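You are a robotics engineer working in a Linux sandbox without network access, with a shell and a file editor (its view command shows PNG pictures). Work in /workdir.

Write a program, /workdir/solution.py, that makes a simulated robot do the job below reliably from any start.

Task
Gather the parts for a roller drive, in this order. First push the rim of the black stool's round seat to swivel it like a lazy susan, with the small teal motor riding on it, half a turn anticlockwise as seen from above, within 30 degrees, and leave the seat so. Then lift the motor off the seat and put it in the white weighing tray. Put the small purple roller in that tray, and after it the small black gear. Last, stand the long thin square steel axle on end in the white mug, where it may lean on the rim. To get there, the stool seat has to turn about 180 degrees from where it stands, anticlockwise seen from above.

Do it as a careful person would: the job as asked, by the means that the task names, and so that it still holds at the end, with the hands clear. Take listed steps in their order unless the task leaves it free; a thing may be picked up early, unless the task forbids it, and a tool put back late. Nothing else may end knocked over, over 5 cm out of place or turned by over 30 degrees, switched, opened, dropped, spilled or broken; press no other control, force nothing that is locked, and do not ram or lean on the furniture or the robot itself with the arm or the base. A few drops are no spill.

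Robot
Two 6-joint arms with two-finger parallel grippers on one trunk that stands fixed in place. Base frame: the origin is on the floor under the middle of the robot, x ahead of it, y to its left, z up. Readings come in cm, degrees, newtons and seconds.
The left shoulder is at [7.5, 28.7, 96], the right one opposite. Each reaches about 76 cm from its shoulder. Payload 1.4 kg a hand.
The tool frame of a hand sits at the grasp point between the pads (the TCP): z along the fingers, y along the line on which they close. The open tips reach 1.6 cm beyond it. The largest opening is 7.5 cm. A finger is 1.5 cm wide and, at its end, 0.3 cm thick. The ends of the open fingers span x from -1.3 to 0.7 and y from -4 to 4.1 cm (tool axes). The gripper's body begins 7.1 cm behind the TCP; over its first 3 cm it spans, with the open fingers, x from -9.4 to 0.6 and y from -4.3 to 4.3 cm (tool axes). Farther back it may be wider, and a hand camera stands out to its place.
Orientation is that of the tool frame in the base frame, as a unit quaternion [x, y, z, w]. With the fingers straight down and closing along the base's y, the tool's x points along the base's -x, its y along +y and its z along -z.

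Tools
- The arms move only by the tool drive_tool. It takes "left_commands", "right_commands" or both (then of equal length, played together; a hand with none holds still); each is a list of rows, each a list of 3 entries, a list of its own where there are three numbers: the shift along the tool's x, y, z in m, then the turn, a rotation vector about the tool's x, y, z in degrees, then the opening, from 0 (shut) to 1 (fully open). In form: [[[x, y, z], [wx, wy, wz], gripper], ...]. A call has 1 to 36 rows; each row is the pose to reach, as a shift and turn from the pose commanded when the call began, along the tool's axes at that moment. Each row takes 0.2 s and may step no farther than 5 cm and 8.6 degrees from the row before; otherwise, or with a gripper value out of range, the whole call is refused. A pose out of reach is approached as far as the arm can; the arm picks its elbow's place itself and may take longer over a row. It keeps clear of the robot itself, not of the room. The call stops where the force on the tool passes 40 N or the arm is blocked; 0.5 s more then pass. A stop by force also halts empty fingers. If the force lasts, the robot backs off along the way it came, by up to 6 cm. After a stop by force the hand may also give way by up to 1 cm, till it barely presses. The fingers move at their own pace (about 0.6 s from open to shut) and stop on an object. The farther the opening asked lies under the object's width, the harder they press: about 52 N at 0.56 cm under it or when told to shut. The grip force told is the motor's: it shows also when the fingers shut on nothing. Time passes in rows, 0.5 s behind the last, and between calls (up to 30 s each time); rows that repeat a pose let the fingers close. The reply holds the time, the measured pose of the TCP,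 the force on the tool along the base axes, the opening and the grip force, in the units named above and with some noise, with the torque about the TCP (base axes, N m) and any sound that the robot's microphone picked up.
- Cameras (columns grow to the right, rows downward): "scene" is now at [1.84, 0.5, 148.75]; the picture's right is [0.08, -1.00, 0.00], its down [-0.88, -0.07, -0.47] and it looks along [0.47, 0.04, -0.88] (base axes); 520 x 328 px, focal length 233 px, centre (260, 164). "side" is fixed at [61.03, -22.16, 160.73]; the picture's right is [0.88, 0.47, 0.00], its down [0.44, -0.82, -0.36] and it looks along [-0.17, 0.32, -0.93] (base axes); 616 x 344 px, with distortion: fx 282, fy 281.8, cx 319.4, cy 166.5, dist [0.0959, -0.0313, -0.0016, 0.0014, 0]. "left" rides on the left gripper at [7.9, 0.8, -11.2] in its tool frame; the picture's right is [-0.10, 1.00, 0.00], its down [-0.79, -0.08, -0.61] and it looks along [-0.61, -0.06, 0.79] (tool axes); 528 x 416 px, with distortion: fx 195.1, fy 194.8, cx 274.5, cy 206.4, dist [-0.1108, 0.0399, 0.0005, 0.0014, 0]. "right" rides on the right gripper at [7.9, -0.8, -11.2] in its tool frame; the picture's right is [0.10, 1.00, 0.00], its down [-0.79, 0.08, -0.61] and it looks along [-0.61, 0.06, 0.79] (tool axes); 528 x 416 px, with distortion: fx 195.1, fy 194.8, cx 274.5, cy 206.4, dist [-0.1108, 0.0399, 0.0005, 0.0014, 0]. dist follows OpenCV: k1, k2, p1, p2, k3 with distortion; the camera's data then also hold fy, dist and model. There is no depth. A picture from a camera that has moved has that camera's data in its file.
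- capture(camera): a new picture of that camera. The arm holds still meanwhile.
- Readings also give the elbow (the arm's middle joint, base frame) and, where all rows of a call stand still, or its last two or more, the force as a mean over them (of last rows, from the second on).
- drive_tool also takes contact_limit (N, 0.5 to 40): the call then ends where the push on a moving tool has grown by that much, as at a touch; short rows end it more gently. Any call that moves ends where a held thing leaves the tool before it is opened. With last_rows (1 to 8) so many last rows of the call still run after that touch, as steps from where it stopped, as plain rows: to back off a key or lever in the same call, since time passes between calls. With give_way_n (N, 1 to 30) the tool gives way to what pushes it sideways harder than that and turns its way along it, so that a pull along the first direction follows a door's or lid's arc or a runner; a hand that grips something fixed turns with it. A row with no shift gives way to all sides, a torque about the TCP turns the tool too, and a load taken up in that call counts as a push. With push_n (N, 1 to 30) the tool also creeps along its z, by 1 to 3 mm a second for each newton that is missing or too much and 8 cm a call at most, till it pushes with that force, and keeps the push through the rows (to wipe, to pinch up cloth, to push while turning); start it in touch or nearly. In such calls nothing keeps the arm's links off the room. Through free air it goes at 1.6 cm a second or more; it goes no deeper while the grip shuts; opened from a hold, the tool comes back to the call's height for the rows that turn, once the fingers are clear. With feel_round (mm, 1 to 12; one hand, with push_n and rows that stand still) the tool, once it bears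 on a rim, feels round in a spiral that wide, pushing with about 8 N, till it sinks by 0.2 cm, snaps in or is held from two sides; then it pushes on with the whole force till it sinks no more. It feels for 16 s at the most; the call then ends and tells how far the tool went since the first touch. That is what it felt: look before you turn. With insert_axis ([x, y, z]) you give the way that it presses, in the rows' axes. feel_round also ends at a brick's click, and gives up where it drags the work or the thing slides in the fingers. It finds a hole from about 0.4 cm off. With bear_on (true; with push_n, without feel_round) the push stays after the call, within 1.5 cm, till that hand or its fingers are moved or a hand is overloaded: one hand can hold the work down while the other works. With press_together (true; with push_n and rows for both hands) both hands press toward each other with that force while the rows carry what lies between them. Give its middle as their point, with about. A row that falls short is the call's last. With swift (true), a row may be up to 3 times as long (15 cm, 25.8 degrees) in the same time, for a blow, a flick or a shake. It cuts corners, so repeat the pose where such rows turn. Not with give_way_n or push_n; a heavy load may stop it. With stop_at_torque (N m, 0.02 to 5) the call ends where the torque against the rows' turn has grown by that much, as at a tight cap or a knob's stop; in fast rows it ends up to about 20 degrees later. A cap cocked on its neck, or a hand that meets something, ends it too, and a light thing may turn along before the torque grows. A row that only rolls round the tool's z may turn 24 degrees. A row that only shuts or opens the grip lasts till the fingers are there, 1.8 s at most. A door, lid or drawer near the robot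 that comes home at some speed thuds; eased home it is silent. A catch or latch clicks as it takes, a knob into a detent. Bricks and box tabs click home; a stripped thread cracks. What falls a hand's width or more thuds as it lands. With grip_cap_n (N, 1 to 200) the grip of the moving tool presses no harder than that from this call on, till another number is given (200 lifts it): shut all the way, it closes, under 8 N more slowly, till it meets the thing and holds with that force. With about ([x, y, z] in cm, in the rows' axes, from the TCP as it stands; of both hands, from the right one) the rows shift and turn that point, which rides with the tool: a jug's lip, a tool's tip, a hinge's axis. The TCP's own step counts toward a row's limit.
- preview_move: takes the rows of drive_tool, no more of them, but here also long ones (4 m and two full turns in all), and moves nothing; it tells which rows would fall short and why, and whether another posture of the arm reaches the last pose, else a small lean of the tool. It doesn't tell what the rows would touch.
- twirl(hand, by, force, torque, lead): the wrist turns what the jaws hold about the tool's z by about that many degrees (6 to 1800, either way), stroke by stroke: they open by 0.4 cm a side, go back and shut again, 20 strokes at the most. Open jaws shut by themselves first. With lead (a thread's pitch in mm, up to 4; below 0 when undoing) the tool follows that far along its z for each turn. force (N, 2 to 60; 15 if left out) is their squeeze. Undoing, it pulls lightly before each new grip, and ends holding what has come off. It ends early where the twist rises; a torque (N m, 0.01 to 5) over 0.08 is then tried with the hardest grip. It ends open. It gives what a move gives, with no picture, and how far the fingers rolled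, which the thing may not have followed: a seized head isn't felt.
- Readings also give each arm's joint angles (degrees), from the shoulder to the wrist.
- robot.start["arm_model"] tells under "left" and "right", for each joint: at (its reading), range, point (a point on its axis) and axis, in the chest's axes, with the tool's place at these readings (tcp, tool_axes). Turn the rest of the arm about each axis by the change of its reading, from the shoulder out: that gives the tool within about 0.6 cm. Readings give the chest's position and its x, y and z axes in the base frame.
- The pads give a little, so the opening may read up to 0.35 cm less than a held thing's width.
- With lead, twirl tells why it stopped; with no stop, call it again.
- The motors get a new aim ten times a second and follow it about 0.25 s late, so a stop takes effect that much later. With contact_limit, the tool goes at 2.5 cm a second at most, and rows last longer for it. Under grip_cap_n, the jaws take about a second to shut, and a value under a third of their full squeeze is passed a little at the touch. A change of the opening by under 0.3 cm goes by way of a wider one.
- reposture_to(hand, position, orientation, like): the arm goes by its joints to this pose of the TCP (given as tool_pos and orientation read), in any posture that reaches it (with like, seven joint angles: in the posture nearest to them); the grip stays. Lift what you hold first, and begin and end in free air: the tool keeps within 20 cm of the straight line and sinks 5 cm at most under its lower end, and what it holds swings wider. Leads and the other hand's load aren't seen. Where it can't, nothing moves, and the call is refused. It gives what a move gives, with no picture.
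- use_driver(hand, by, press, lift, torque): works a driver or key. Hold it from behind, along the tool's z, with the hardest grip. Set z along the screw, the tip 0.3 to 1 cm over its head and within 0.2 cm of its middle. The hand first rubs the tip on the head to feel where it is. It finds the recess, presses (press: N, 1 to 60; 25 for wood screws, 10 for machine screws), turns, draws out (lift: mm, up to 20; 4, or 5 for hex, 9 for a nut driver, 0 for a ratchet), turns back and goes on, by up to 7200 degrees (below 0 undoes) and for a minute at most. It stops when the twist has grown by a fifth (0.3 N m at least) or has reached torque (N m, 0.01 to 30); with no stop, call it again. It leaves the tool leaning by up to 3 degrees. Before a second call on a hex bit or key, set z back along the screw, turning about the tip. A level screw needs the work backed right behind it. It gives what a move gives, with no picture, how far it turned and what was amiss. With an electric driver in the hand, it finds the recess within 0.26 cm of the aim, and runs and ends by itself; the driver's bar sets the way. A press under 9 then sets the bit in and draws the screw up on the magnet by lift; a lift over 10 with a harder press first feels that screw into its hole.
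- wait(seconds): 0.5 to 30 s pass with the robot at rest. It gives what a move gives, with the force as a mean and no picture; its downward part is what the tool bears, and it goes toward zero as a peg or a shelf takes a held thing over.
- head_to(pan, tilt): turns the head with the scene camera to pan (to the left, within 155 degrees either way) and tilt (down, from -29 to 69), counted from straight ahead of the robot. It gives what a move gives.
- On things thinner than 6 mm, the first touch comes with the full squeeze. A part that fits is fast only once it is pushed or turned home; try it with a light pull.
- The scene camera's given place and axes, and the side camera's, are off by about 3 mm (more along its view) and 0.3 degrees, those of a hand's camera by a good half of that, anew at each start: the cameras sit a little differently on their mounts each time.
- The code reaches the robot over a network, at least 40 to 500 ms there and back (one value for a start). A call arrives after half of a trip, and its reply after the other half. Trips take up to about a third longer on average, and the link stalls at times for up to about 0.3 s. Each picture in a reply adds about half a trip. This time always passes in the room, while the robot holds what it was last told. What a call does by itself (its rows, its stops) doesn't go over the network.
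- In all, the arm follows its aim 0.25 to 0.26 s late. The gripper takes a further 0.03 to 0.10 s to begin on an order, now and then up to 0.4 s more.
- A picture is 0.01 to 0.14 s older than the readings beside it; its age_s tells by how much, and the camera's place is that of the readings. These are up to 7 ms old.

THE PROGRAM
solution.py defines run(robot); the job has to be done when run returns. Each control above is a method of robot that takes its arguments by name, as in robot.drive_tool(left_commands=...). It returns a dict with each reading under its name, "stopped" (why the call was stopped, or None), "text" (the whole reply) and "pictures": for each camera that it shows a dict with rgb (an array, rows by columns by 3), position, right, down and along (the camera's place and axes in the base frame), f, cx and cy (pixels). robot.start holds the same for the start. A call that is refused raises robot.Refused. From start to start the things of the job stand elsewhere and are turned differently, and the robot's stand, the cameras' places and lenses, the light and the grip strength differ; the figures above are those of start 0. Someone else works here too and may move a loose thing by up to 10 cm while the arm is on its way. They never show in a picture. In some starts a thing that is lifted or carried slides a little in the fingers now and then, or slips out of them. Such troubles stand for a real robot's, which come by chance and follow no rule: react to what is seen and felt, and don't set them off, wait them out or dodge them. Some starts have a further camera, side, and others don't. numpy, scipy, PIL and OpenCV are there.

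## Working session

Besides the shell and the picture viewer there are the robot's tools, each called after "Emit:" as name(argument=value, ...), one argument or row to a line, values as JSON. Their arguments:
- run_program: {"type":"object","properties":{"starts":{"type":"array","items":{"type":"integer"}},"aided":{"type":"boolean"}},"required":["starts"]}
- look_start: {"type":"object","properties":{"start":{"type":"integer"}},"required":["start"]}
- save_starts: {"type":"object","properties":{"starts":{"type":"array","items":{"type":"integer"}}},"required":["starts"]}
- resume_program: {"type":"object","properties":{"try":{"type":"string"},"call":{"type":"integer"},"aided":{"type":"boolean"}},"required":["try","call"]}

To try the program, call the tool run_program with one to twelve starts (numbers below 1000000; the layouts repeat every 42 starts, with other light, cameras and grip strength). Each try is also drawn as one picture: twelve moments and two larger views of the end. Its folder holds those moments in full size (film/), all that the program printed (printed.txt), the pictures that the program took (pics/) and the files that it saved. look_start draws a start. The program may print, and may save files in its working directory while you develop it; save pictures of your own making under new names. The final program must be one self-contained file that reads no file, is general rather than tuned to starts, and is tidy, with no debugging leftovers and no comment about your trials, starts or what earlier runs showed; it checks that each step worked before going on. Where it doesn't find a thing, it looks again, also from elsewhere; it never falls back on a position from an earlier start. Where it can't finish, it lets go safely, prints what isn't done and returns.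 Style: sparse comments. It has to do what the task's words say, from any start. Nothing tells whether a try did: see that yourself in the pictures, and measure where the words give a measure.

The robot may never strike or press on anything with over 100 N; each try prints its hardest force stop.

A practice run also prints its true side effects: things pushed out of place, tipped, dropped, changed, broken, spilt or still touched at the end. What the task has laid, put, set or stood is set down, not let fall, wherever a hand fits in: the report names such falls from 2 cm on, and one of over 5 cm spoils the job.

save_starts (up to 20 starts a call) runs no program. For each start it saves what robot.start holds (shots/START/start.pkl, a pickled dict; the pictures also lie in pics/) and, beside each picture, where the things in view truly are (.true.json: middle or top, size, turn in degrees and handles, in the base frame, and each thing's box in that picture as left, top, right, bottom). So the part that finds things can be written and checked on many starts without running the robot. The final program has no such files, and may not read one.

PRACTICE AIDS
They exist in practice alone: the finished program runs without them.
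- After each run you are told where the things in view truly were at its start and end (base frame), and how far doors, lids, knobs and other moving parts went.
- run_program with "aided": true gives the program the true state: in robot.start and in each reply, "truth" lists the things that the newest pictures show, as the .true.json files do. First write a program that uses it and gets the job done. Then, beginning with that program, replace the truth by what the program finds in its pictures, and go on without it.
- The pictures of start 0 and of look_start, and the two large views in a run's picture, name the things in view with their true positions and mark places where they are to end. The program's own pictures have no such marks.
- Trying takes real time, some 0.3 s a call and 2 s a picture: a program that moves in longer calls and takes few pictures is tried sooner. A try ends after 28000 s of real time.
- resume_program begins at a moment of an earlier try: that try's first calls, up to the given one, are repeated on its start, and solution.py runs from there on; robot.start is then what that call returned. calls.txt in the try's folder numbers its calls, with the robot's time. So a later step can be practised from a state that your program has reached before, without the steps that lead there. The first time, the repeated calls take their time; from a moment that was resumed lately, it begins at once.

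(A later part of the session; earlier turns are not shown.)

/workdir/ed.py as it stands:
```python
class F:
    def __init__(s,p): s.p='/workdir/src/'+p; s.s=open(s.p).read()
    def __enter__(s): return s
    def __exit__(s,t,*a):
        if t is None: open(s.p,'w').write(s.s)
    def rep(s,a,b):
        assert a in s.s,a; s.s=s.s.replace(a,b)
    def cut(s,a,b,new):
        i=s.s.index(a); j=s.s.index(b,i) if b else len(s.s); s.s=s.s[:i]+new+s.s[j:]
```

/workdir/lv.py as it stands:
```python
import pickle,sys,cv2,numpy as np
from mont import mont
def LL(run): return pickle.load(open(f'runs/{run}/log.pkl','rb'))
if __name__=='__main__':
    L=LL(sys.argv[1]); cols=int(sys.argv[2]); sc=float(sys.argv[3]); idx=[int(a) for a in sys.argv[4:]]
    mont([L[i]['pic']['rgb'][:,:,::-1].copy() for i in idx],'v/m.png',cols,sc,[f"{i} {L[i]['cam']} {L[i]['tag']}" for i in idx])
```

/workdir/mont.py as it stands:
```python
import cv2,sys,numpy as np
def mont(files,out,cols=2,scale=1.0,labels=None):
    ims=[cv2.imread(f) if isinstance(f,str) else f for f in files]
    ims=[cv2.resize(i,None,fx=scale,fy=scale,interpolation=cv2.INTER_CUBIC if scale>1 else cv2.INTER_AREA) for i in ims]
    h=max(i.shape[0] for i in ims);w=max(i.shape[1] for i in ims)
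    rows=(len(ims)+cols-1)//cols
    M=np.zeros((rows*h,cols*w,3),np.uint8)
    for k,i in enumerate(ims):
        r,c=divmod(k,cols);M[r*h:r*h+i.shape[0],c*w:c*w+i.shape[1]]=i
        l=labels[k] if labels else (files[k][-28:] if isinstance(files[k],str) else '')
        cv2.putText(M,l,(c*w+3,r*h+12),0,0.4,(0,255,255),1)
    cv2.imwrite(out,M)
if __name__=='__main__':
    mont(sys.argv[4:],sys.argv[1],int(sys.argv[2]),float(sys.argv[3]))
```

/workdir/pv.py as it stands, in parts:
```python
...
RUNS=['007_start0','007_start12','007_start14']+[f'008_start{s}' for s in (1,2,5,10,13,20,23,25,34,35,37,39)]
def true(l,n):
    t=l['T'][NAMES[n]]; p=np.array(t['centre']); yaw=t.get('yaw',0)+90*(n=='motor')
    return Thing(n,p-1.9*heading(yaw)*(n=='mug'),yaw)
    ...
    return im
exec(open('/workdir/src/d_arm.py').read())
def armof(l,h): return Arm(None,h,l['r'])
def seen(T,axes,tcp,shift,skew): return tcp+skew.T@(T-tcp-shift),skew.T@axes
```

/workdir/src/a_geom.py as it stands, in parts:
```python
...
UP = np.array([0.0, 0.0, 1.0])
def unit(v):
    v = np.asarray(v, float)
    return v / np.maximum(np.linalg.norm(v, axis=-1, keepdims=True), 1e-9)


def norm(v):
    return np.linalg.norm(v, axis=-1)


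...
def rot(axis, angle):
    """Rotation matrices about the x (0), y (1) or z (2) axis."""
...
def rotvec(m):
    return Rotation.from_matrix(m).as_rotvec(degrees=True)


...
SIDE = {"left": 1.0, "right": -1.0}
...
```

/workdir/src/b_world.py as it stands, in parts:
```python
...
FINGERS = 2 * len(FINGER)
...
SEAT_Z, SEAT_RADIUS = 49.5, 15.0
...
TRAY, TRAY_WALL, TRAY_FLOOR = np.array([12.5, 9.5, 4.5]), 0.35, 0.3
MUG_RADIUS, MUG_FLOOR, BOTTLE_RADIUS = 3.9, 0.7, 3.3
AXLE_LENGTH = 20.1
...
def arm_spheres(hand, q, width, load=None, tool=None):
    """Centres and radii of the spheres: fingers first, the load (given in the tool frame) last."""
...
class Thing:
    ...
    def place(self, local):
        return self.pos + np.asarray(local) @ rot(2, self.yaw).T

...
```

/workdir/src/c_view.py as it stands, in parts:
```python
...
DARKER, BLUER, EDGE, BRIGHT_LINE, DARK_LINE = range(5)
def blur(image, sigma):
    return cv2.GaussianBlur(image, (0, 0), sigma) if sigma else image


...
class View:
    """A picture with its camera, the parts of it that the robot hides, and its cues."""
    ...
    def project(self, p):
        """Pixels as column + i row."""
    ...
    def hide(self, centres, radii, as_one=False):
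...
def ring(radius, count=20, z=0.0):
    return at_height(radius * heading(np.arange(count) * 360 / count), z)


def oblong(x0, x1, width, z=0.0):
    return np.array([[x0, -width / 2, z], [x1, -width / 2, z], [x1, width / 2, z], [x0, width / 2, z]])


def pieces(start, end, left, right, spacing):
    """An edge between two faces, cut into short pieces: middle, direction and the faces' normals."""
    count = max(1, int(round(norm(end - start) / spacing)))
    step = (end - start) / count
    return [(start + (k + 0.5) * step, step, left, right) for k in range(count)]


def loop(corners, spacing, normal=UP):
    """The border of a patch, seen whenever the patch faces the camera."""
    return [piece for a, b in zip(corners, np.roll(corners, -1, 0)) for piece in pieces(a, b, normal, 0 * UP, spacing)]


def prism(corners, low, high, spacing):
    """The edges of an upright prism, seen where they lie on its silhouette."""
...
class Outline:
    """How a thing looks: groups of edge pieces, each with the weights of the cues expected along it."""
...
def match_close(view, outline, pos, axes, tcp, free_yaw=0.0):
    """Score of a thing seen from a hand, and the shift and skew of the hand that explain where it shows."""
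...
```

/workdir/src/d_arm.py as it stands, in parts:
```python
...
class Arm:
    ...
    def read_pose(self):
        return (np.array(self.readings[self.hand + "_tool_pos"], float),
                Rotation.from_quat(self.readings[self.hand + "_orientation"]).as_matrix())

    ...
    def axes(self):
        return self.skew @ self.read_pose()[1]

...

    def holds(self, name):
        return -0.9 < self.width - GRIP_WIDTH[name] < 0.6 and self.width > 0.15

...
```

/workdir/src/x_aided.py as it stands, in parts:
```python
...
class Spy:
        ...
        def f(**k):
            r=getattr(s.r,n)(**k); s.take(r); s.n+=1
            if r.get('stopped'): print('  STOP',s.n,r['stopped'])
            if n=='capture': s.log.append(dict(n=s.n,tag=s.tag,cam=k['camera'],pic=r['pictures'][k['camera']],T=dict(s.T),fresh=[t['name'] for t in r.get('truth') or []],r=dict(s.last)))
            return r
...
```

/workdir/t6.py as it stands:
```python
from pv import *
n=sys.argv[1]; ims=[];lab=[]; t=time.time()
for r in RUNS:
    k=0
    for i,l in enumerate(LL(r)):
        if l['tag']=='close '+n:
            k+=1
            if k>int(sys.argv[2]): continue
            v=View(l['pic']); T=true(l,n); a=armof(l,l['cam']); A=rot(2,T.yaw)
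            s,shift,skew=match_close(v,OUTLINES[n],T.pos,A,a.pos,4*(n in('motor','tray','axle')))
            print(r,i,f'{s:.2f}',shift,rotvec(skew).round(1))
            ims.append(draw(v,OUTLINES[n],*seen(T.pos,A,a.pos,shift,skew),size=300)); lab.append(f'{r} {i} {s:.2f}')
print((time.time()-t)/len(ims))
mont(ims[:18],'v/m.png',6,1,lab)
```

View /workdir/v/m.png

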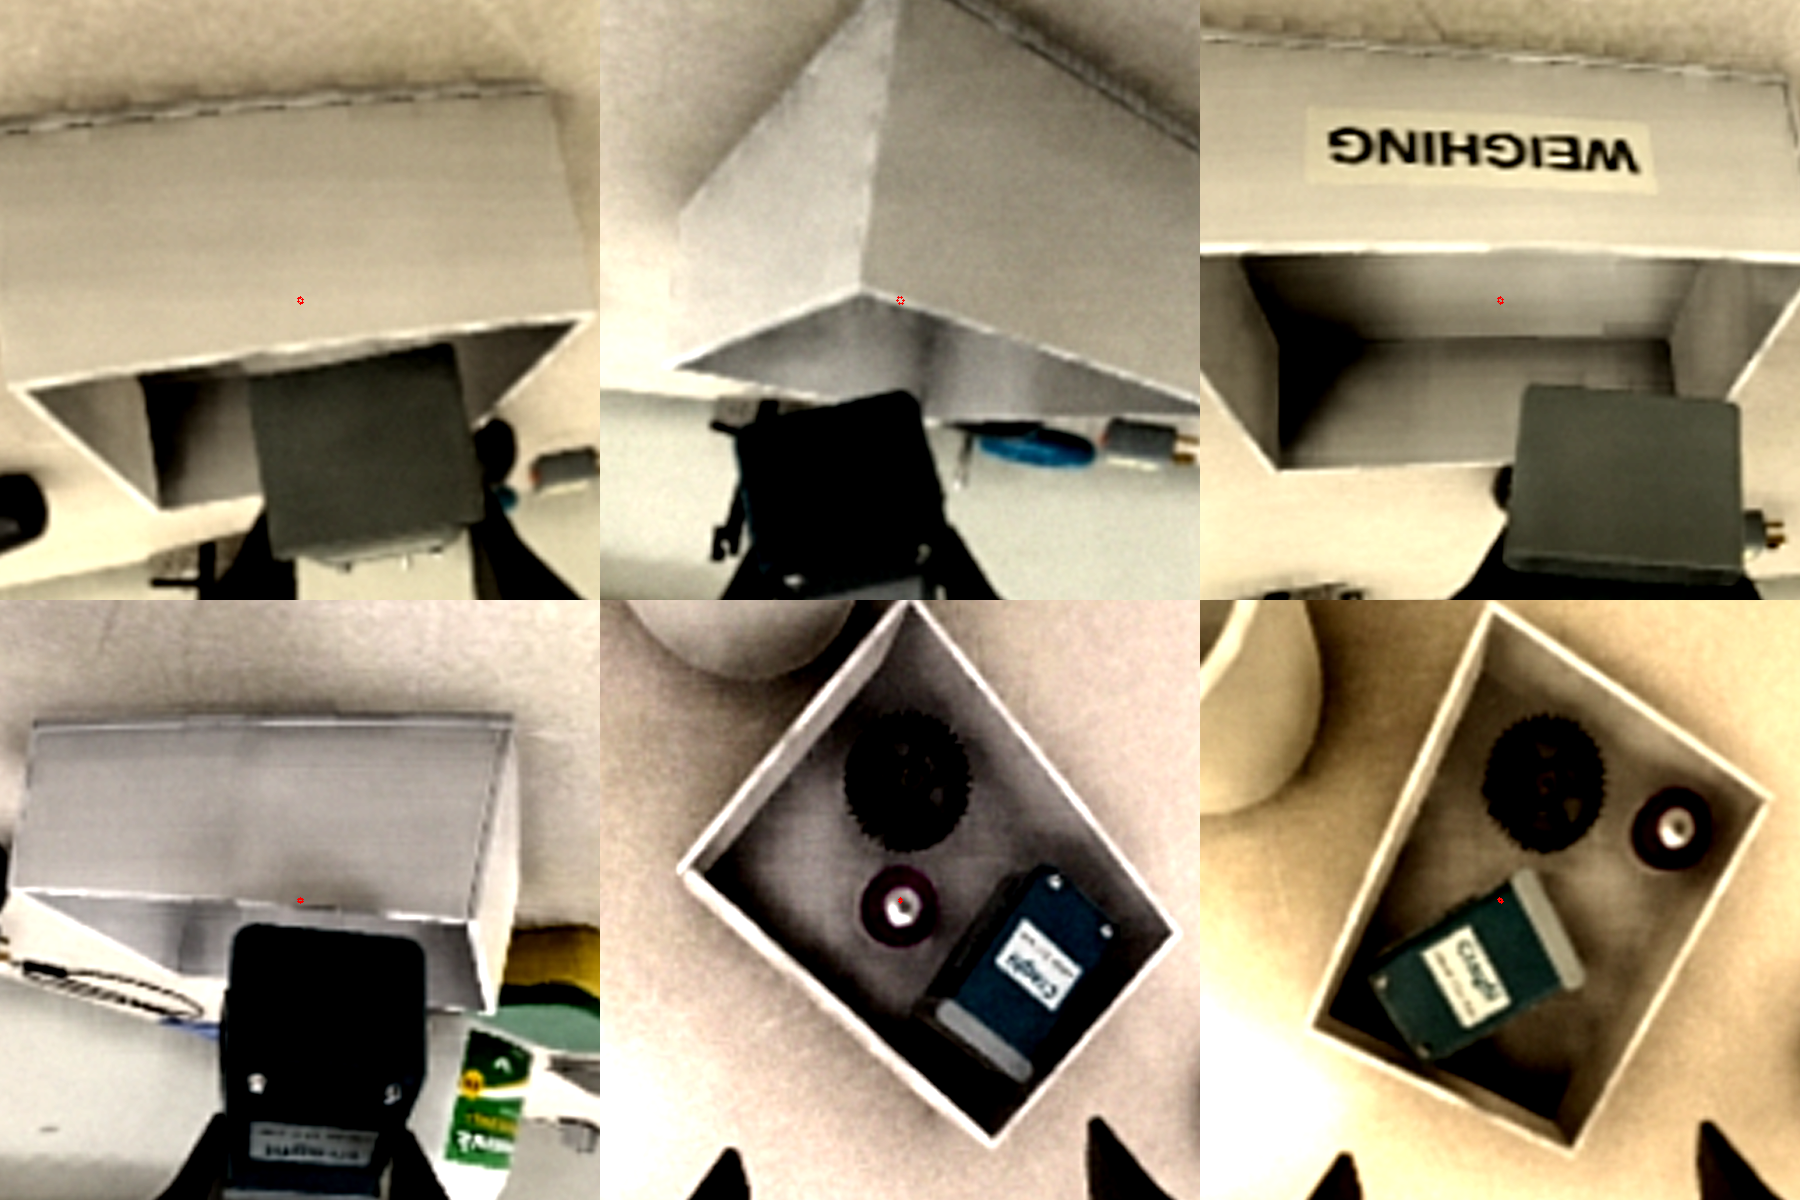

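```bash
cd /workdir && cat > src/c_look.py <<'E'
def block(size, spacing):
    return prism(oblong(-size[0] / 2, size[0] / 2, size[1]), -size[2] / 2, size[2] / 2, spacing)


def girdle(corners, spacing):
    """A level line round a prism, seen on the sides that face the camera."""
    return [piece for a, b in zip(corners, np.roll(corners, -1, 0)) for piece in pieces(a, b, np.cross(b - a, UP), 0 * UP, spacing)]


def handle_edges():
    angles = np.radians(np.linspace(-90, 90, 9))
    bow = np.c_[3.9 + 3.3 * np.cos(angles), 0 * angles, 0.5 + 2.9 * np.sin(angles)]
    return [piece for a, b in zip(bow, bow[1:]) for piece in pieces(a, b, unit([0.6, 0, 1]), 0 * UP, 2)]


MOTOR_EDGES = ([piece for piece in prism(oblong(-3.1, 2.3, 3.57), -1.64, 1.58, 0.8) if piece[0][0] < 2.29]
               + [piece for piece in prism(oblong(2.3, 3.1, 3.88), -1.65, 1.65, 0.8) if piece[0][0] > 2.31])
OUTLINES = {
    "seat": Outline((prism(ring(SEAT_RADIUS, 40), -1.0, 2.3, 3), {DARKER: 1})),
    "motor": Outline((MOTOR_EDGES, {EDGE: 0.8, BLUER: 0.2}),
                     (loop(oblong(-3.1, 2.3, 3.57, 1.58), 0.8), {EDGE: 0.3, BLUER: 0.2}),
                     (loop(oblong(2.3, 3.1, 3.88, 1.65), 0.8), {DARKER: -0.5}),
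                     (loop(oblong(-1.27, 0.55, 2.69, 1.58), 0.6), {DARKER: -1.5})),
    "roller": Outline((prism(ring(1.2, 16), -0.95, 0.95, 0.7), {DARKER: 1})),
    "gear": Outline((prism(ring(1.93), -0.62, 0.62, 0.7), {DARKER: 1})),
    "axle": Outline((block([AXLE_LENGTH, 0.6, 0.6], 0.8), {DARKER: 1})),
    "tray": Outline((block(TRAY, 1.2), {EDGE: 0.6, BLUER: 0.4}),
                    (loop(oblong(-6.13, 6.13, 9.26, 2.25), 1.2), {BRIGHT_LINE: 0.8}),
                    (loop(oblong(-6.0, 6.0, 9.0, 2.25), 1.2), {DARKER: 0.5}),
                    (girdle(oblong(-6.25, 6.25, 9.5, -2.0), 1.2), {DARK_LINE: 0.5})),
    "mug": Outline((prism(ring(MUG_RADIUS), -4.75, 4.75, 2.4), {EDGE: 0.5}), (loop(ring(3.4, z=4.75), 2), {DARKER: 1}),
                   (loop(ring(3.75, z=4.75), 2), {BRIGHT_LINE: 1})),
    "handle": Outline((handle_edges(), {BRIGHT_LINE: 1})),
}


E
python3 - <<'E'
from ed import F
with F('d_arm.py') as f:
    f.rep('''    def holds(self''','''    def mask(self, view, spare):
        """Marks what the arm and its load hide in a view."""
        centres, radii = arm_spheres(self.hand, self.joints, self.width, self.load, self.read_pose())
        view.hide(centres, radii + spare)
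        for part in [slice(FINGERS // 2), slice(FINGERS // 2, FINGERS)] + ([slice(-len(self.load), None)] if self.held else []):
            view.hide(centres[part], radii[part] + spare, as_one=True)

    def holds(self''')
E
cat >> pv.py <<'E'
def viewof(l,held=None):
    v=View(l['pic'])
    for h in SIDE:
        a=armof(l,h)
        if held and h==l['cam']:
            t=true(l,held); a.held=held; a.held_at=np.array([-.2,0,.9]); a.held_axes=rot(1,-30)
        a.mask(v,.2 if h==l['cam'] else 1.0)
    return v
E
sed -i 's/v=View(l\[.pic.\]); T=true(l,n); a=/v=viewof(l,n=="tray" and ("motor","roller","gear")[min(k,3)-1]); T=true(l,n); a=/' t6.py
export OMP_NUM_THREADS=1; python3 t6.py tray 3; python3 t6.py roller 2; cp v/m.png v/a.png; python3 t6.py gear 2; python3 mont.py v/m.png 1 0.8 v/a.png v/m.png
```

```text
007_start0 11 0.63 [-0.15  0.26 -1.05] [ 3.3  2.5 -2. ]
007_start0 16 0.93 [-0.45  1.57 -0.72] [-0.1 -0.8  0. ]
007_start12 15 0.90 [-1.36  0.79  0.51] [-2.4 -1.2  0.6]
007_start14 16 0.96 [-0.56 -0.74  0.46] [2.2 0.6 1.1]
008_start1 15 0.95 [-0.91 -0.17  0.19] [ 1.2 -1.4 -0.1]
008_start2 14 0.89 [-0.54  1.59 -0.7 ] [-1.8 -0.7 -0.9]
008_start5 14 0.95 [-1.03  0.81 -0.03] [-0.6 -0.8  0.9]
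008_start10 14 0.95 [-0.31  1.66 -0.48] [ 1.2 -0.3 -0.9]
008_start13 22 0.95 [-1.47  1.   -0.81] [0.3 1.3 1.8]
008_start13 25 0.96 [-1.25  0.47 -0.57] [ 2.2  1.2 -0.3]
008_start20 14 0.93 [-1.42 -0.04  0.08] [-0.7  0.2  0.3]
008_start20 17 0.92 [-1.02  0.15  0.32] [-1.   0.1  0.2]
008_start23 18 0.95 [-0.64  1.75 -0.96] [ 0.6 -1.8 -0.1]
008_start25 14 0.94 [-0.69  0.41  0.29] [ 0.4 -1.5 -1.2]
008_start34 15 0.93 [-1.12 -0.25  0.2 ] [ 0.4  0.4 -0.6]
008_start35 14 0.84 [-0.26  0.25  0.16] [0.1 0.  0.9]
008_start37 13 0.91 [-0.74  0.85  0.77] [-0.  -1.2  1.2]
008_start39 14 0.95 [-0.64 -0.91  0.74] [ 0.8 -0.4  1.2]
0.1247881300309125
007_start0 24 0.96 [-0.1   0.78 -0.62] [ 2.6 -1.4 -1.5]
007_start12 23 0.96 [-0.75  0.23  0.26] [-2.7 -2.9  1.2]
007_start14 24 1.00 [-0.23 -0.04 -0.27] [ 2.2 -2.4 -2.8]
008_start1 23 0.92 [-0.17  0.35 -0.34] [ 0.3 -1.5 -0.4]
008_start2 22 0.97 [ 0.1   0.3  -0.48] [-1.5  0.   1.8]
008_start5 22 0.96 [-0.3   0.38 -0.48] [-0.7 -2.1  0.7]
008_start10 22 0.95 [-0.09  0.61 -0.88] [ 1.  -1.1 -1.8]
008_start13 36 0.98 [-0.35  0.31 -0.71] [2.8 1.  1.5]
008_start20 25 0.95 [-0.27  0.46 -0.09] [ 1.4 -2.6 -0.4]
008_start23 26 0.98 [ 0.48  0.48 -0.95] [0.5 0.3 1.9]
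008_start23 29 0.98 [-0.12  0.57 -0.63] [ 2.6  0.8 -1.3]
008_start25 22 0.95 [-0.1   0.09 -0.22] [ 1.7 -3.3 -0.9]
008_start34 23 0.93 [-0.35  0.01 -0.21] [-2.3 -1.9 -0.7]
008_start35 22 0.97 [ 0.16  0.01 -0.23] [-2.7 -2.8 -1. ]
008_start37 21 0.93 [-0.14  0.51  0.1 ] [-3.1 -1.4  0.6]
008_start39 22 0.98 [ 0.07 -0.27 -0.16] [-2.1 -3.2 -0.6]
0.10325151681900024Traceback (most recent call last):
  File "/workdir/t6.py", line 9, in <module>
    v=viewof(l,n=="tray" and ("motor","roller","gear")[min(k,3)-1]); T=true(l,n); a=armof(l,l['cam']); A=rot(2,T.yaw)
                                                                                    ~~~~~^^^^^^^^^^^^
  File "/workdir/pv.py", line 20, in armof
    def armof(l,h): return Arm(None,h,l['r'])
                           ~~~^^^^^^^^^^^^^^^
  File "<string>", line 11, in __init__
  File "<string>", line 16, in read_pose
KeyError: 'scene_tool_pos'
```

View /workdir/v/m.png

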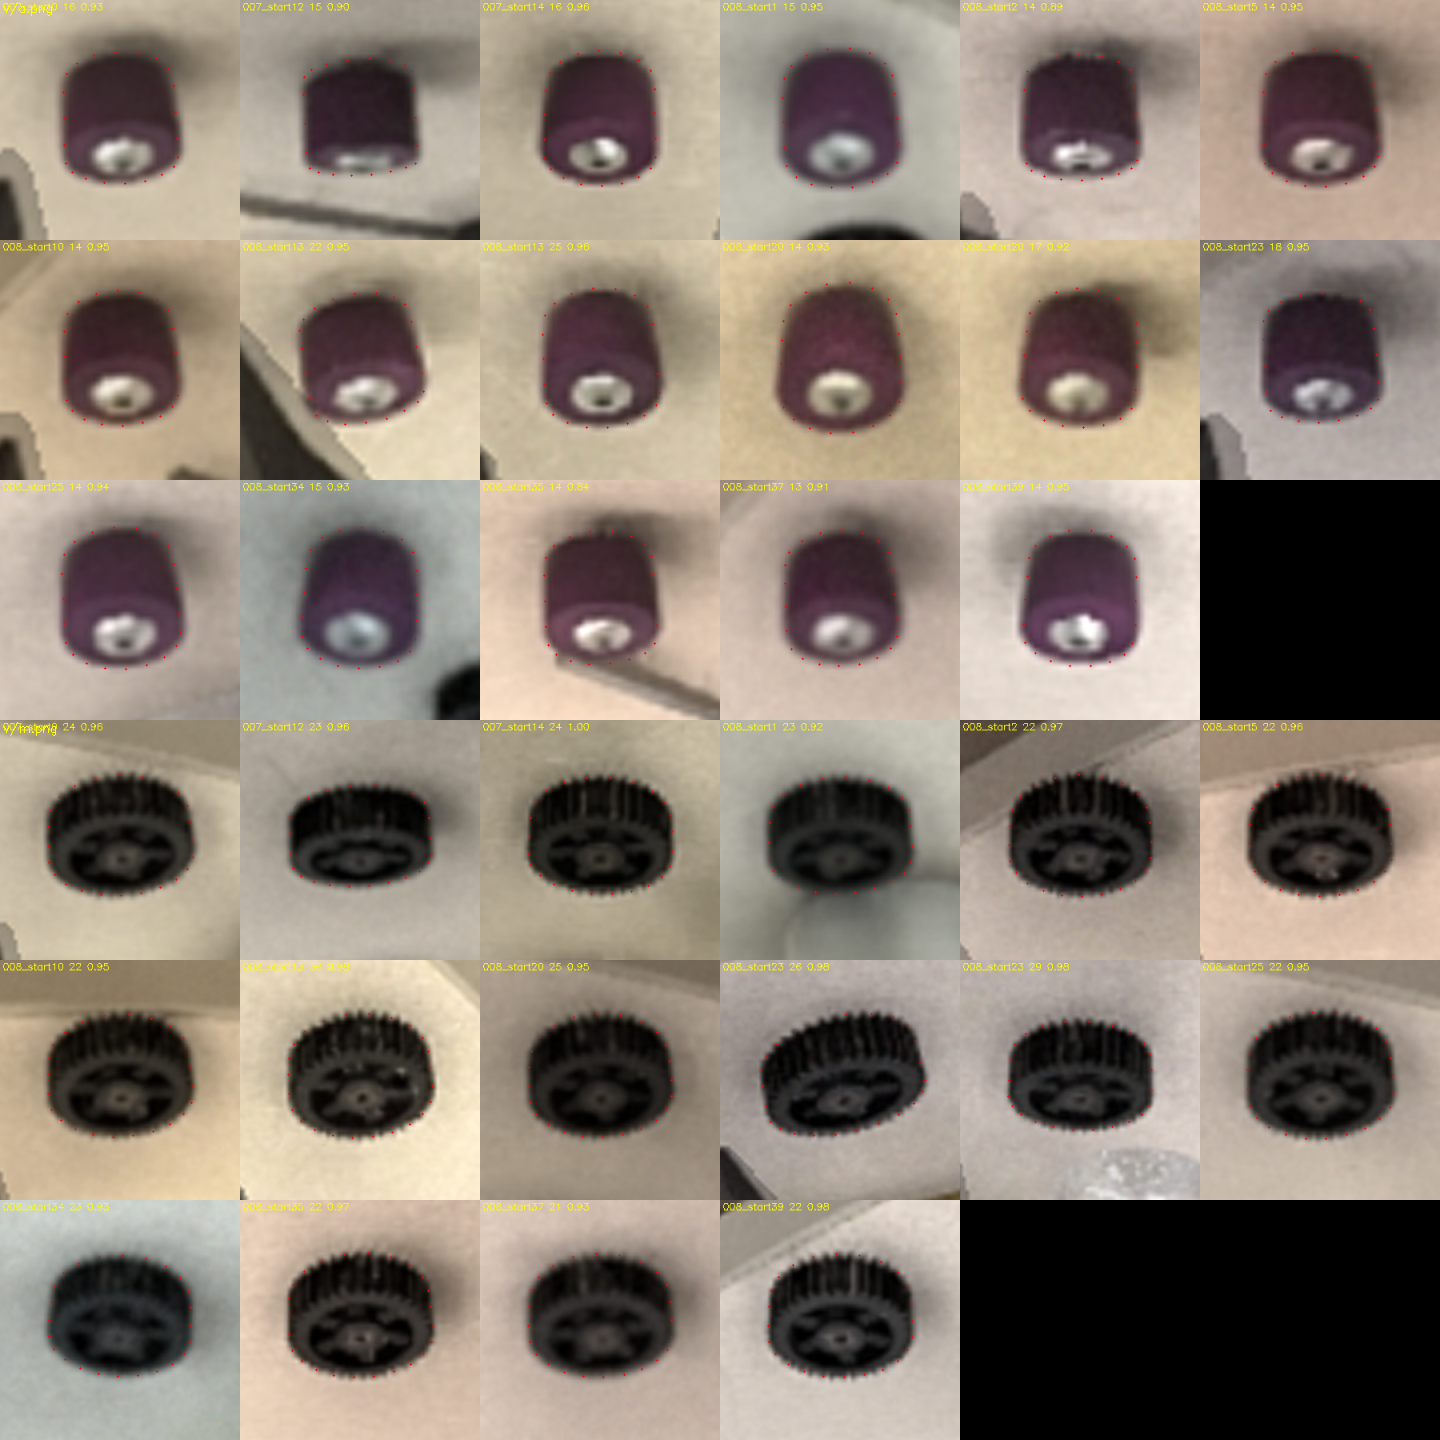

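```bash
cd /workdir && sed -i "s/if l\['tag'\]=='close '+n:/if l['tag']=='close '+n and l['cam']!='scene':/" t6.py && cat > t8.py <<'E'
from pv import *
def test(n,o,t1,t2):
    R=[]
    for r in RUNS:
        L=[l for l in LL(r) if l['cam']!='scene']
        for a,b in zip(L,L[1:]):
            if a['tag']==t1 and b['tag'].startswith(t2):
                row=[]
                for l in (a,b):
                    v=viewof(l,b['tag'].split()[1] if n=='tray' else None); T=true(l,n); arm=armof(l,l['cam'])
                    s,sh,sk=match_close(v,o,T.pos,rot(2,T.yaw),arm.pos); p,_=seen(T.pos,np.eye(3),arm.pos,sh,sk)
                    row+=[s,norm(T.pos-v.pos),norm(p-v.pos)-norm(T.pos-v.pos),rotvec(sk)@arm.axes[:,1]]
                R.append(row)
    R=np.array(R); print(n,len(R),np.median(R,0),R.std(0),'diff sd',(R[:,2]-R[:,6]).std().round(2))
for r,h in ((1.2,.95),(1.14,.9),(1.15,.85),(1.12,.93)):
    test('roller',Outline((prism(ring(r,16),-h,h,.7),{DARKER:1})),'close roller','gripped')
for r,h in ((1.93,.62),(1.9,.58),(1.9,.55)):
    test('gear',Outline((prism(ring(r),-h,h,.7),{DARKER:1})),'close gear','gripped')
test('motor',OUTLINES['motor'],'close motor','gripped')
test('tray',OUTLINES['tray'],'close tray','down')
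E
export OMP_NUM_THREADS=1; python3 t8.py; python3 t6.py tray 3|awk '{printf "%s | ",$0; if(NR%3==0)print ""}'; python3 t6.py axle 2
```

```text
roller 15 [ 0.94 19.47  0.92 -0.81  0.67 14.34 -0.72  0.32] [0.03 0.32 0.27 0.89 0.04 0.29 1.12 0.97] diff sd 1.03
roller 15 [ 0.94 19.47 -0.04 -0.51  0.67 14.34 -1.26  0.42] [0.03 0.32 0.27 1.   0.06 0.29 0.98 1.06] diff sd 1.03
roller 15 [ 0.96 19.47 -0.22  0.29  0.68 14.34 -0.98  0.1 ] [0.07 0.32 0.25 1.31 0.07 0.29 1.37 1.73] diff sd 1.49
roller 15 [ 0.91 19.47  0.03 -0.63  0.66 14.34 -1.14  0.27] [0.03 0.32 0.53 0.99 0.06 0.29 1.46 1.12] diff sd 1.62
gear 15 [ 0.96 19.58 -0.32 -2.46  0.83 14.65 -0.05 -0.9 ] [0.02 0.31 0.33 0.95 0.03 0.29 0.34 0.89] diff sd 0.46
gear 15 [ 0.96 19.58 -0.73 -1.89  0.83 14.65 -0.29 -0.26] [0.02 0.31 0.34 0.78 0.02 0.29 0.31 1.1 ] diff sd 0.15
gear 15 [ 0.97 19.58 -0.83 -0.94  0.83 14.65 -0.58 -0.03] [0.02 0.31 0.36 0.93 0.02 0.29 0.36 0.79] diff sd 0.18
motor 14 [ 0.75 19.32 -0.05 -0.87  0.61 14.71 -0.06  0.34] [0.05 0.36 0.32 1.59 0.05 0.26 0.41 2.87] diff sd 0.19
tray 43 [ 0.57 21.32  0.07  1.04  0.51 15.35  0.25 -0.05] [0.16 2.17 0.55 1.56 0.07 2.16 0.52 1.5 ] diff sd 0.52
007_start0 11 0.63 [-0.15  0.26 -1.05] [ 3.3  2.5 -2. ] | 007_start0 19 0.68 [-0.08  0.22 -0.88] [ 3.4  1.6 -1.6] | 007_start0 27 0.43 [ 0.03  0.74 -1.1 ] [ 1.   1.5 -2.3] | 
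007_start12 8 0.54 [-1.88  0.17  0.67] [-2.5 -0.9  1. ] | 007_start12 10 0.57 [-1.7   0.64  0.55] [-1.6 -0.1  1.5] | 007_start12 18 0.52 [-1.66 -0.07  0.75] [-2.8 -1.9  0.7] | 
007_start14 9 0.66 [ 0.27 -0.06  0.06] [ 2.6 -0.3 -2.4] | 007_start14 11 0.60 [ 0.14  0.07 -0.16] [ 2.3 -1.3 -2. ] | 007_start14 19 0.69 [ 0.04 -0.28  0.17] [ 2.6 -0.5 -2.4] | 
008_start1 10 0.40 [-0.21  0.05 -0.57] [-1.9  2.1  0.8] | 008_start1 18 0.21 [ 1.07 -0.73 -0.58] [ 0.3  2.  -0.1] | 008_start1 26 0.65 [-0.35 -0.16 -0.3 ] [-0.1  1.1  1.3] | 
008_start2 9 0.47 [-0.3   0.11 -0.6 ] [-0.5  2.1  2.4] | 008_start2 17 0.69 [ 0.09  0.17 -0.27] [-1.1  2.9  1.6] | 008_start2 25 0.61 [ 0.24  0.58 -0.58] [-1.3  1.4  0.6] | 
008_start5 9 0.22 [-0.09  0.49 -0.59] [ 0.3 -0.2  0.8] | 008_start5 17 0.27 [-0.74  0.29 -0.43] [-0.8  0.5 -1.4] | 008_start5 25 0.51 [-0.73 -0.13 -0.29] [-0.   0.8 -0.4] | 
008_start10 9 0.62 [-0.64  0.73 -0.89] [ 2.1  2.7 -3.3] | 008_start10 17 0.54 [-0.16  0.31 -0.85] [ 2.6  1.6 -2.4] | 008_start10 25 0.69 [ 0.25  0.65 -0.81] [ 3.2  2.9 -1.6] | 
008_start13 28 0.62 [-0.18  0.87 -1.87] [1.8 4.8 0.8] | 008_start13 29 0.57 [1.62 0.33 3.05] [-1.5 -2.3 -0.1] | 008_start13 31 0.69 [ 0.04  0.91 -1.95] [ 1.3  4.9 -0.2] | 
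008_start20 9 0.54 [-0.28 -0.08 -0.53] [-2.1  1.9 -0.6] | 008_start20 20 0.48 [-0.07 -0.12 -0.43] [-1.8  1.4 -1.8] | 008_start20 28 0.53 [-0.62 -0.02 -0.11] [1.1 0.7 0.7] | 
008_start23 10 0.51 [ 0.38  1.15 -1.93] [ -3.3  -1.6 -10.1] | 008_start23 11 0.43 [-0.14  0.46 -1.42] [ 1.7  2.8 -1.3] | 008_start23 13 0.46 [ 0.05  0.83 -1.17] [ 1.6  3.9 -0.8] | 
008_start25 9 0.50 [-0.28 -0.36  0.16] [ 0.6  0.6 -0.2] | 008_start25 17 0.69 [-0.17 -0.33  0.01] [ 0.7 -0.5 -0.2] | 008_start25 25 0.71 [-0.12 -0.41 -0.01] [ 0.7 -1.   0.4] | 
008_start34 10 0.57 [ 0.16  0.28 -0.47] [-0.9  1.6 -2.8] | 008_start34 18 0.65 [-0.02  0.34 -0.36] [-0.9  2.  -2.9] | 008_start34 26 0.66 [ 0.17  0.65 -0.52] [-0.9  2.  -1.9] | 
008_start35 9 0.36 [-0.49 -0.53  0.25] [ 0.4 -0.9  2.2] | 008_start35 17 0.21 [-1.52 -0.07  0.6 ] [ 1.3 -0.7  2.9] | 008_start35 25 0.17 [-0.66  0.31  0.4 ] [-0.5 -0.9 -0.4] | 
008_start37 8 0.33 [-0.91 -0.04  0.28] [ 0.5 -0.9  0.5] | 008_start37 16 0.56 [-0.23  0.06  0.06] [-0.1  0.1 -1.8] | 008_start37 24 0.11 [-0.14 -0.95 -0.38] [0.2 1.5 1.3] | 
008_start39 9 0.47 [-0.5   0.06  0.5 ] [ 1.4  0.1 -0.6] | 008_start39 17 0.69 [-0.39 -0.24  0.52] [ 2.5 -0.7 -1.6] | 008_start39 25 0.67 [-0.42  0.09  0.71] [ 2.6 -1.  -1.5] | 
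0.47467023531595864 | 007_start0 32 0.44 [ 0.12 -0.4   0.7 ] [ 0.8 -1.  -4.3]
007_start12 31 0.48 [ 1.98 -0.03 -1.12] [ 1.2 -3.9 -4.6]
007_start14 32 0.52 [-0.24  0.05  0.34] [-2.4 -1.  -3. ]
008_start1 33 0.61 [-0.42 -1.09 -1.79] [ 2.2 -1.6 -5.2]
008_start2 32 0.61 [ 0.89 -0.28 -1.18] [ 2.3 -4.3  2. ]
008_start5 32 0.41 [-0.77 -0.97 -0.17] [-0.1 -1.2  3.8]
008_start10 32 0.55 [ 1.15 -0.57 -2.09] [ 4.  -4.3  0.2]
008_start20 35 0.51 [-1.44 -0.88 -0.15] [-0.9 -4.6  2.1]
008_start20 38 0.57 [-1.29 -0.74  0.23] [-2.  -2.9  0.4]
008_start23 39 0.53 [-1.3  -1.   -0.82] [-0.2 -2.5  1.5]
008_start23 42 0.58 [-3.93 -1.18 -0.89] [-0.5 -2.   4.2]
008_start25 32 0.52 [-1.08 -0.32  0.27] [-2.1 -3.6 -2.4]
008_start34 33 0.64 [-0.73  0.61  0.04] [-2.4 -3.2 -3.5]
008_start35 32 0.44 [ 0.5  -0.51 -0.62] [ 3.3 -3.4 -3.1]
008_start37 31 0.62 [-1.25 -1.3  -0.93] [ 1.3 -3.7 -4.9]
008_start39 32 0.64 [-0.13 -0.16 -0.18] [-1.2 -3.6 -5.5]
008_start39 35 0.61 [-0.    0.01  0.62] [-0.8 -0.9 -5.2]
0.21044854556812959
```

View /workdir/v/m.png

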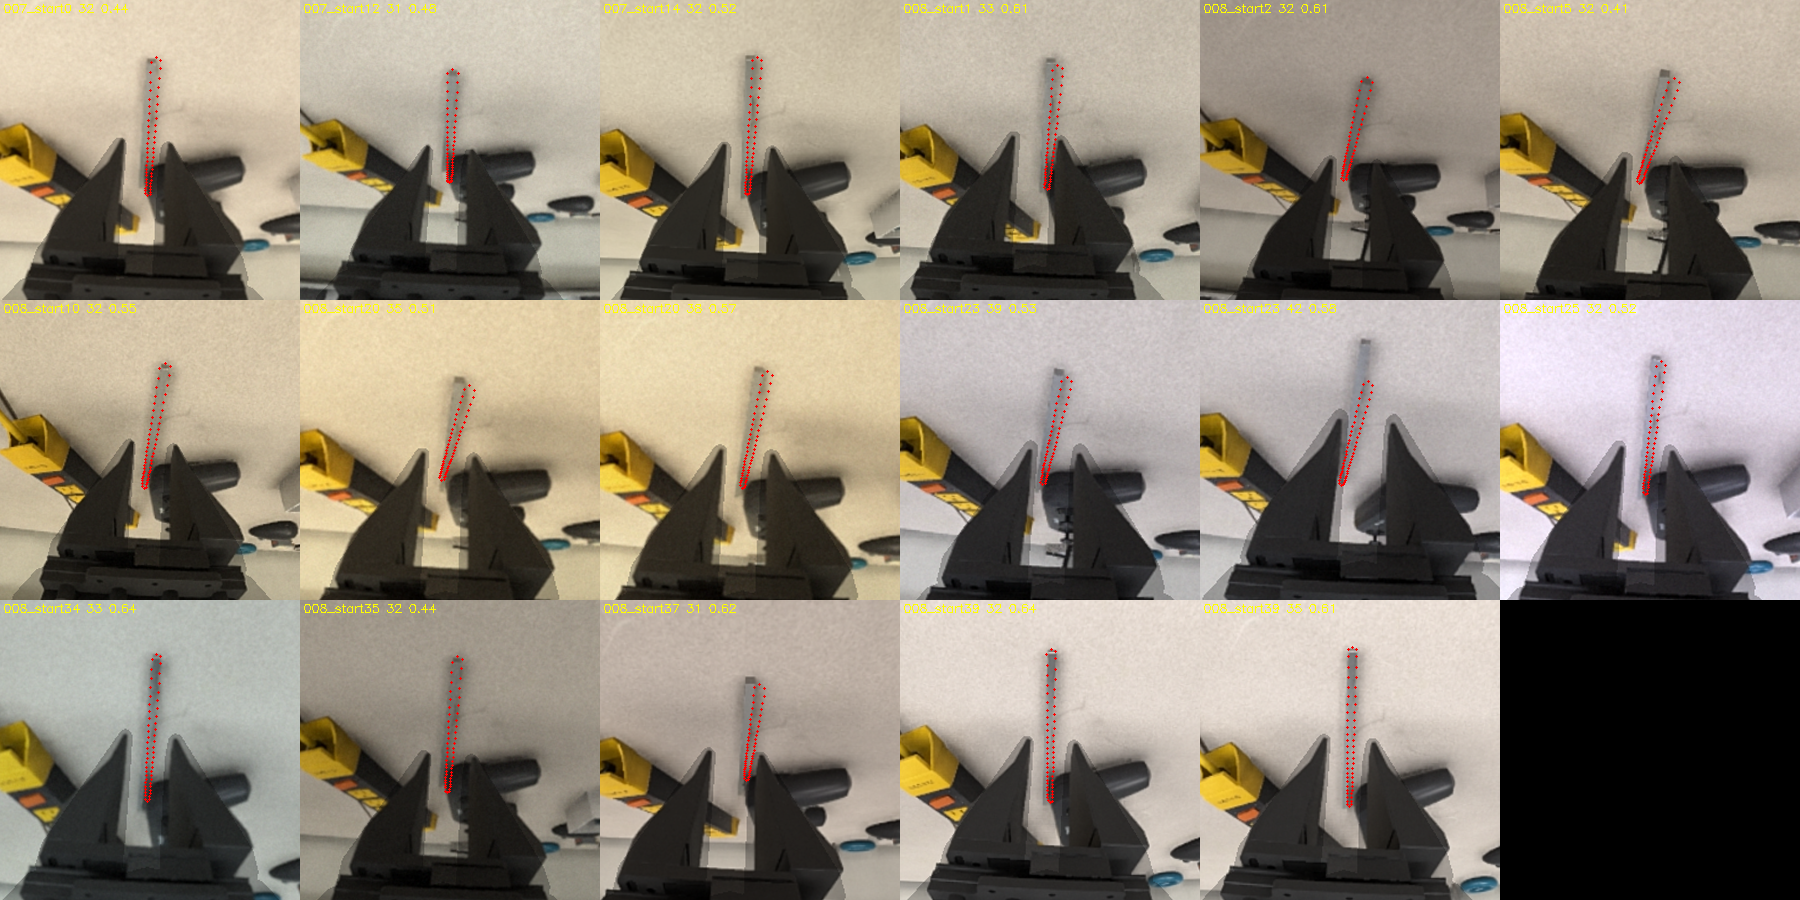

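```bash
cd /workdir && python3 - <<'E'
from ed import F
with F('c_look.py') as f:
    f.rep('ring(1.2, 16), -0.95, 0.95','ring(1.16, 16), -0.87, 0.87'); f.rep('ring(1.93), -0.62, 0.62','ring(1.96), -0.56, 0.56')
from pv import *
ims=[];t=[];sc=[]
for r in RUNS[1:10]:
    l=[l for l in LL(r) if l['tag']=='close axle' and l['cam']!='scene'][0]; v=View(l['pic']); T=true(l,'axle'); c=v.project(T.place([-3,0,0])); x,y=int(c.real),int(c.imag)
    im=v.rgb[y-65:y+55,x-25:x+25]
    ims.append(cv2.resize(np.clip((im-np.median(im,(0,1)))*2+170,0,255).astype('u1')[:,:,::-1],None,fx=4,fy=4,interpolation=cv2.INTER_CUBIC))
    b=blur(im,.8); tint=200*(b[...,2]-b[...,0])/(b[...,2]+b[...,0]+100)
    t.append(cv2.resize(np.dstack([np.clip((tint-np.median(tint))*14+100,0,255).astype('u1')]*3),None,fx=4,fy=4,interpolation=cv2.INTER_CUBIC))
    v=View(LL(r)[0]['pic']); c=v.project(T.pos); x,y=int(c.real),int(c.imag); im=v.rgb[y-30:y+30,x-12:x+13]
    sc.append(cv2.resize(im.astype('u1')[:,:,::-1],None,fx=8,fy=8,interpolation=cv2.INTER_CUBIC))
mont(ims+t+sc,'v/m.png',9)
E
```

```text
Traceback (most recent call last):
  File "<stdin>", line 7, in <module>
IndexError: list index out of range
```

View /workdir/v/m.png

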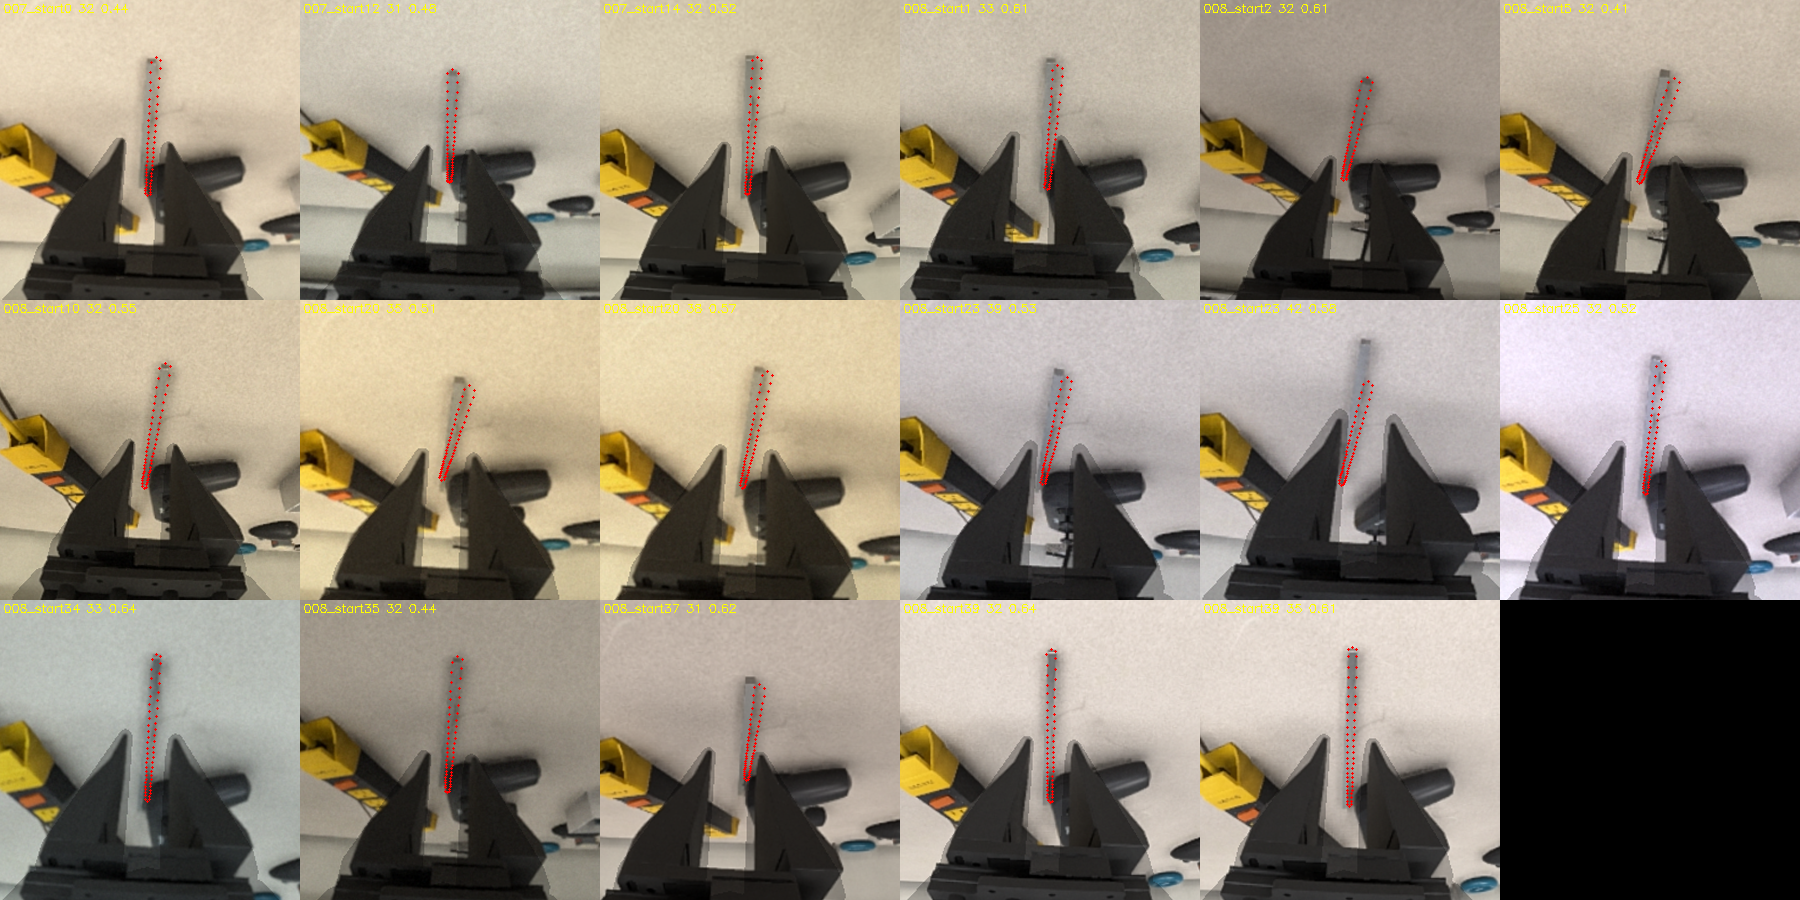

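```bash
cd /workdir && rm v/m.png; python3 - <<'E'
from pv import *
ims=[];t=[];sc=[]
for r in RUNS[1:7]+RUNS[8:11]:
    l=[l for l in LL(r) if l['tag']=='close axle' and l['cam']!='scene'][0]; v=View(l['pic']); T=true(l,'axle'); c=v.project(T.place([-3,0,0])); x,y=int(c.real),int(c.imag)
    im=v.rgb[y-65:y+55,x-25:x+25]
    ims.append(cv2.resize(np.clip((im-np.median(im,(0,1)))*2+170,0,255).astype('u1')[:,:,::-1],None,fx=4,fy=4,interpolation=cv2.INTER_CUBIC))
    b=blur(im,.8); tint=200*(b[...,2]-b[...,0])/(b[...,2]+b[...,0]+100)
    t.append(cv2.resize(np.dstack([np.clip((tint-np.median(tint))*14+100,0,255).astype('u1')]*3),None,fx=4,fy=4,interpolation=cv2.INTER_CUBIC))
    v=View(LL(r)[0]['pic']); c=v.project(T.pos); x,y=int(c.real),int(c.imag); im=v.rgb[y-30:y+30,x-12:x+13]
    sc.append(cv2.resize(im.astype('u1')[:,:,::-1],None,fx=8,fy=8,interpolation=cv2.INTER_CUBIC))
mont(ims+t+sc,'v/m.png',9,.8)
E
```

```text
(no output)
```

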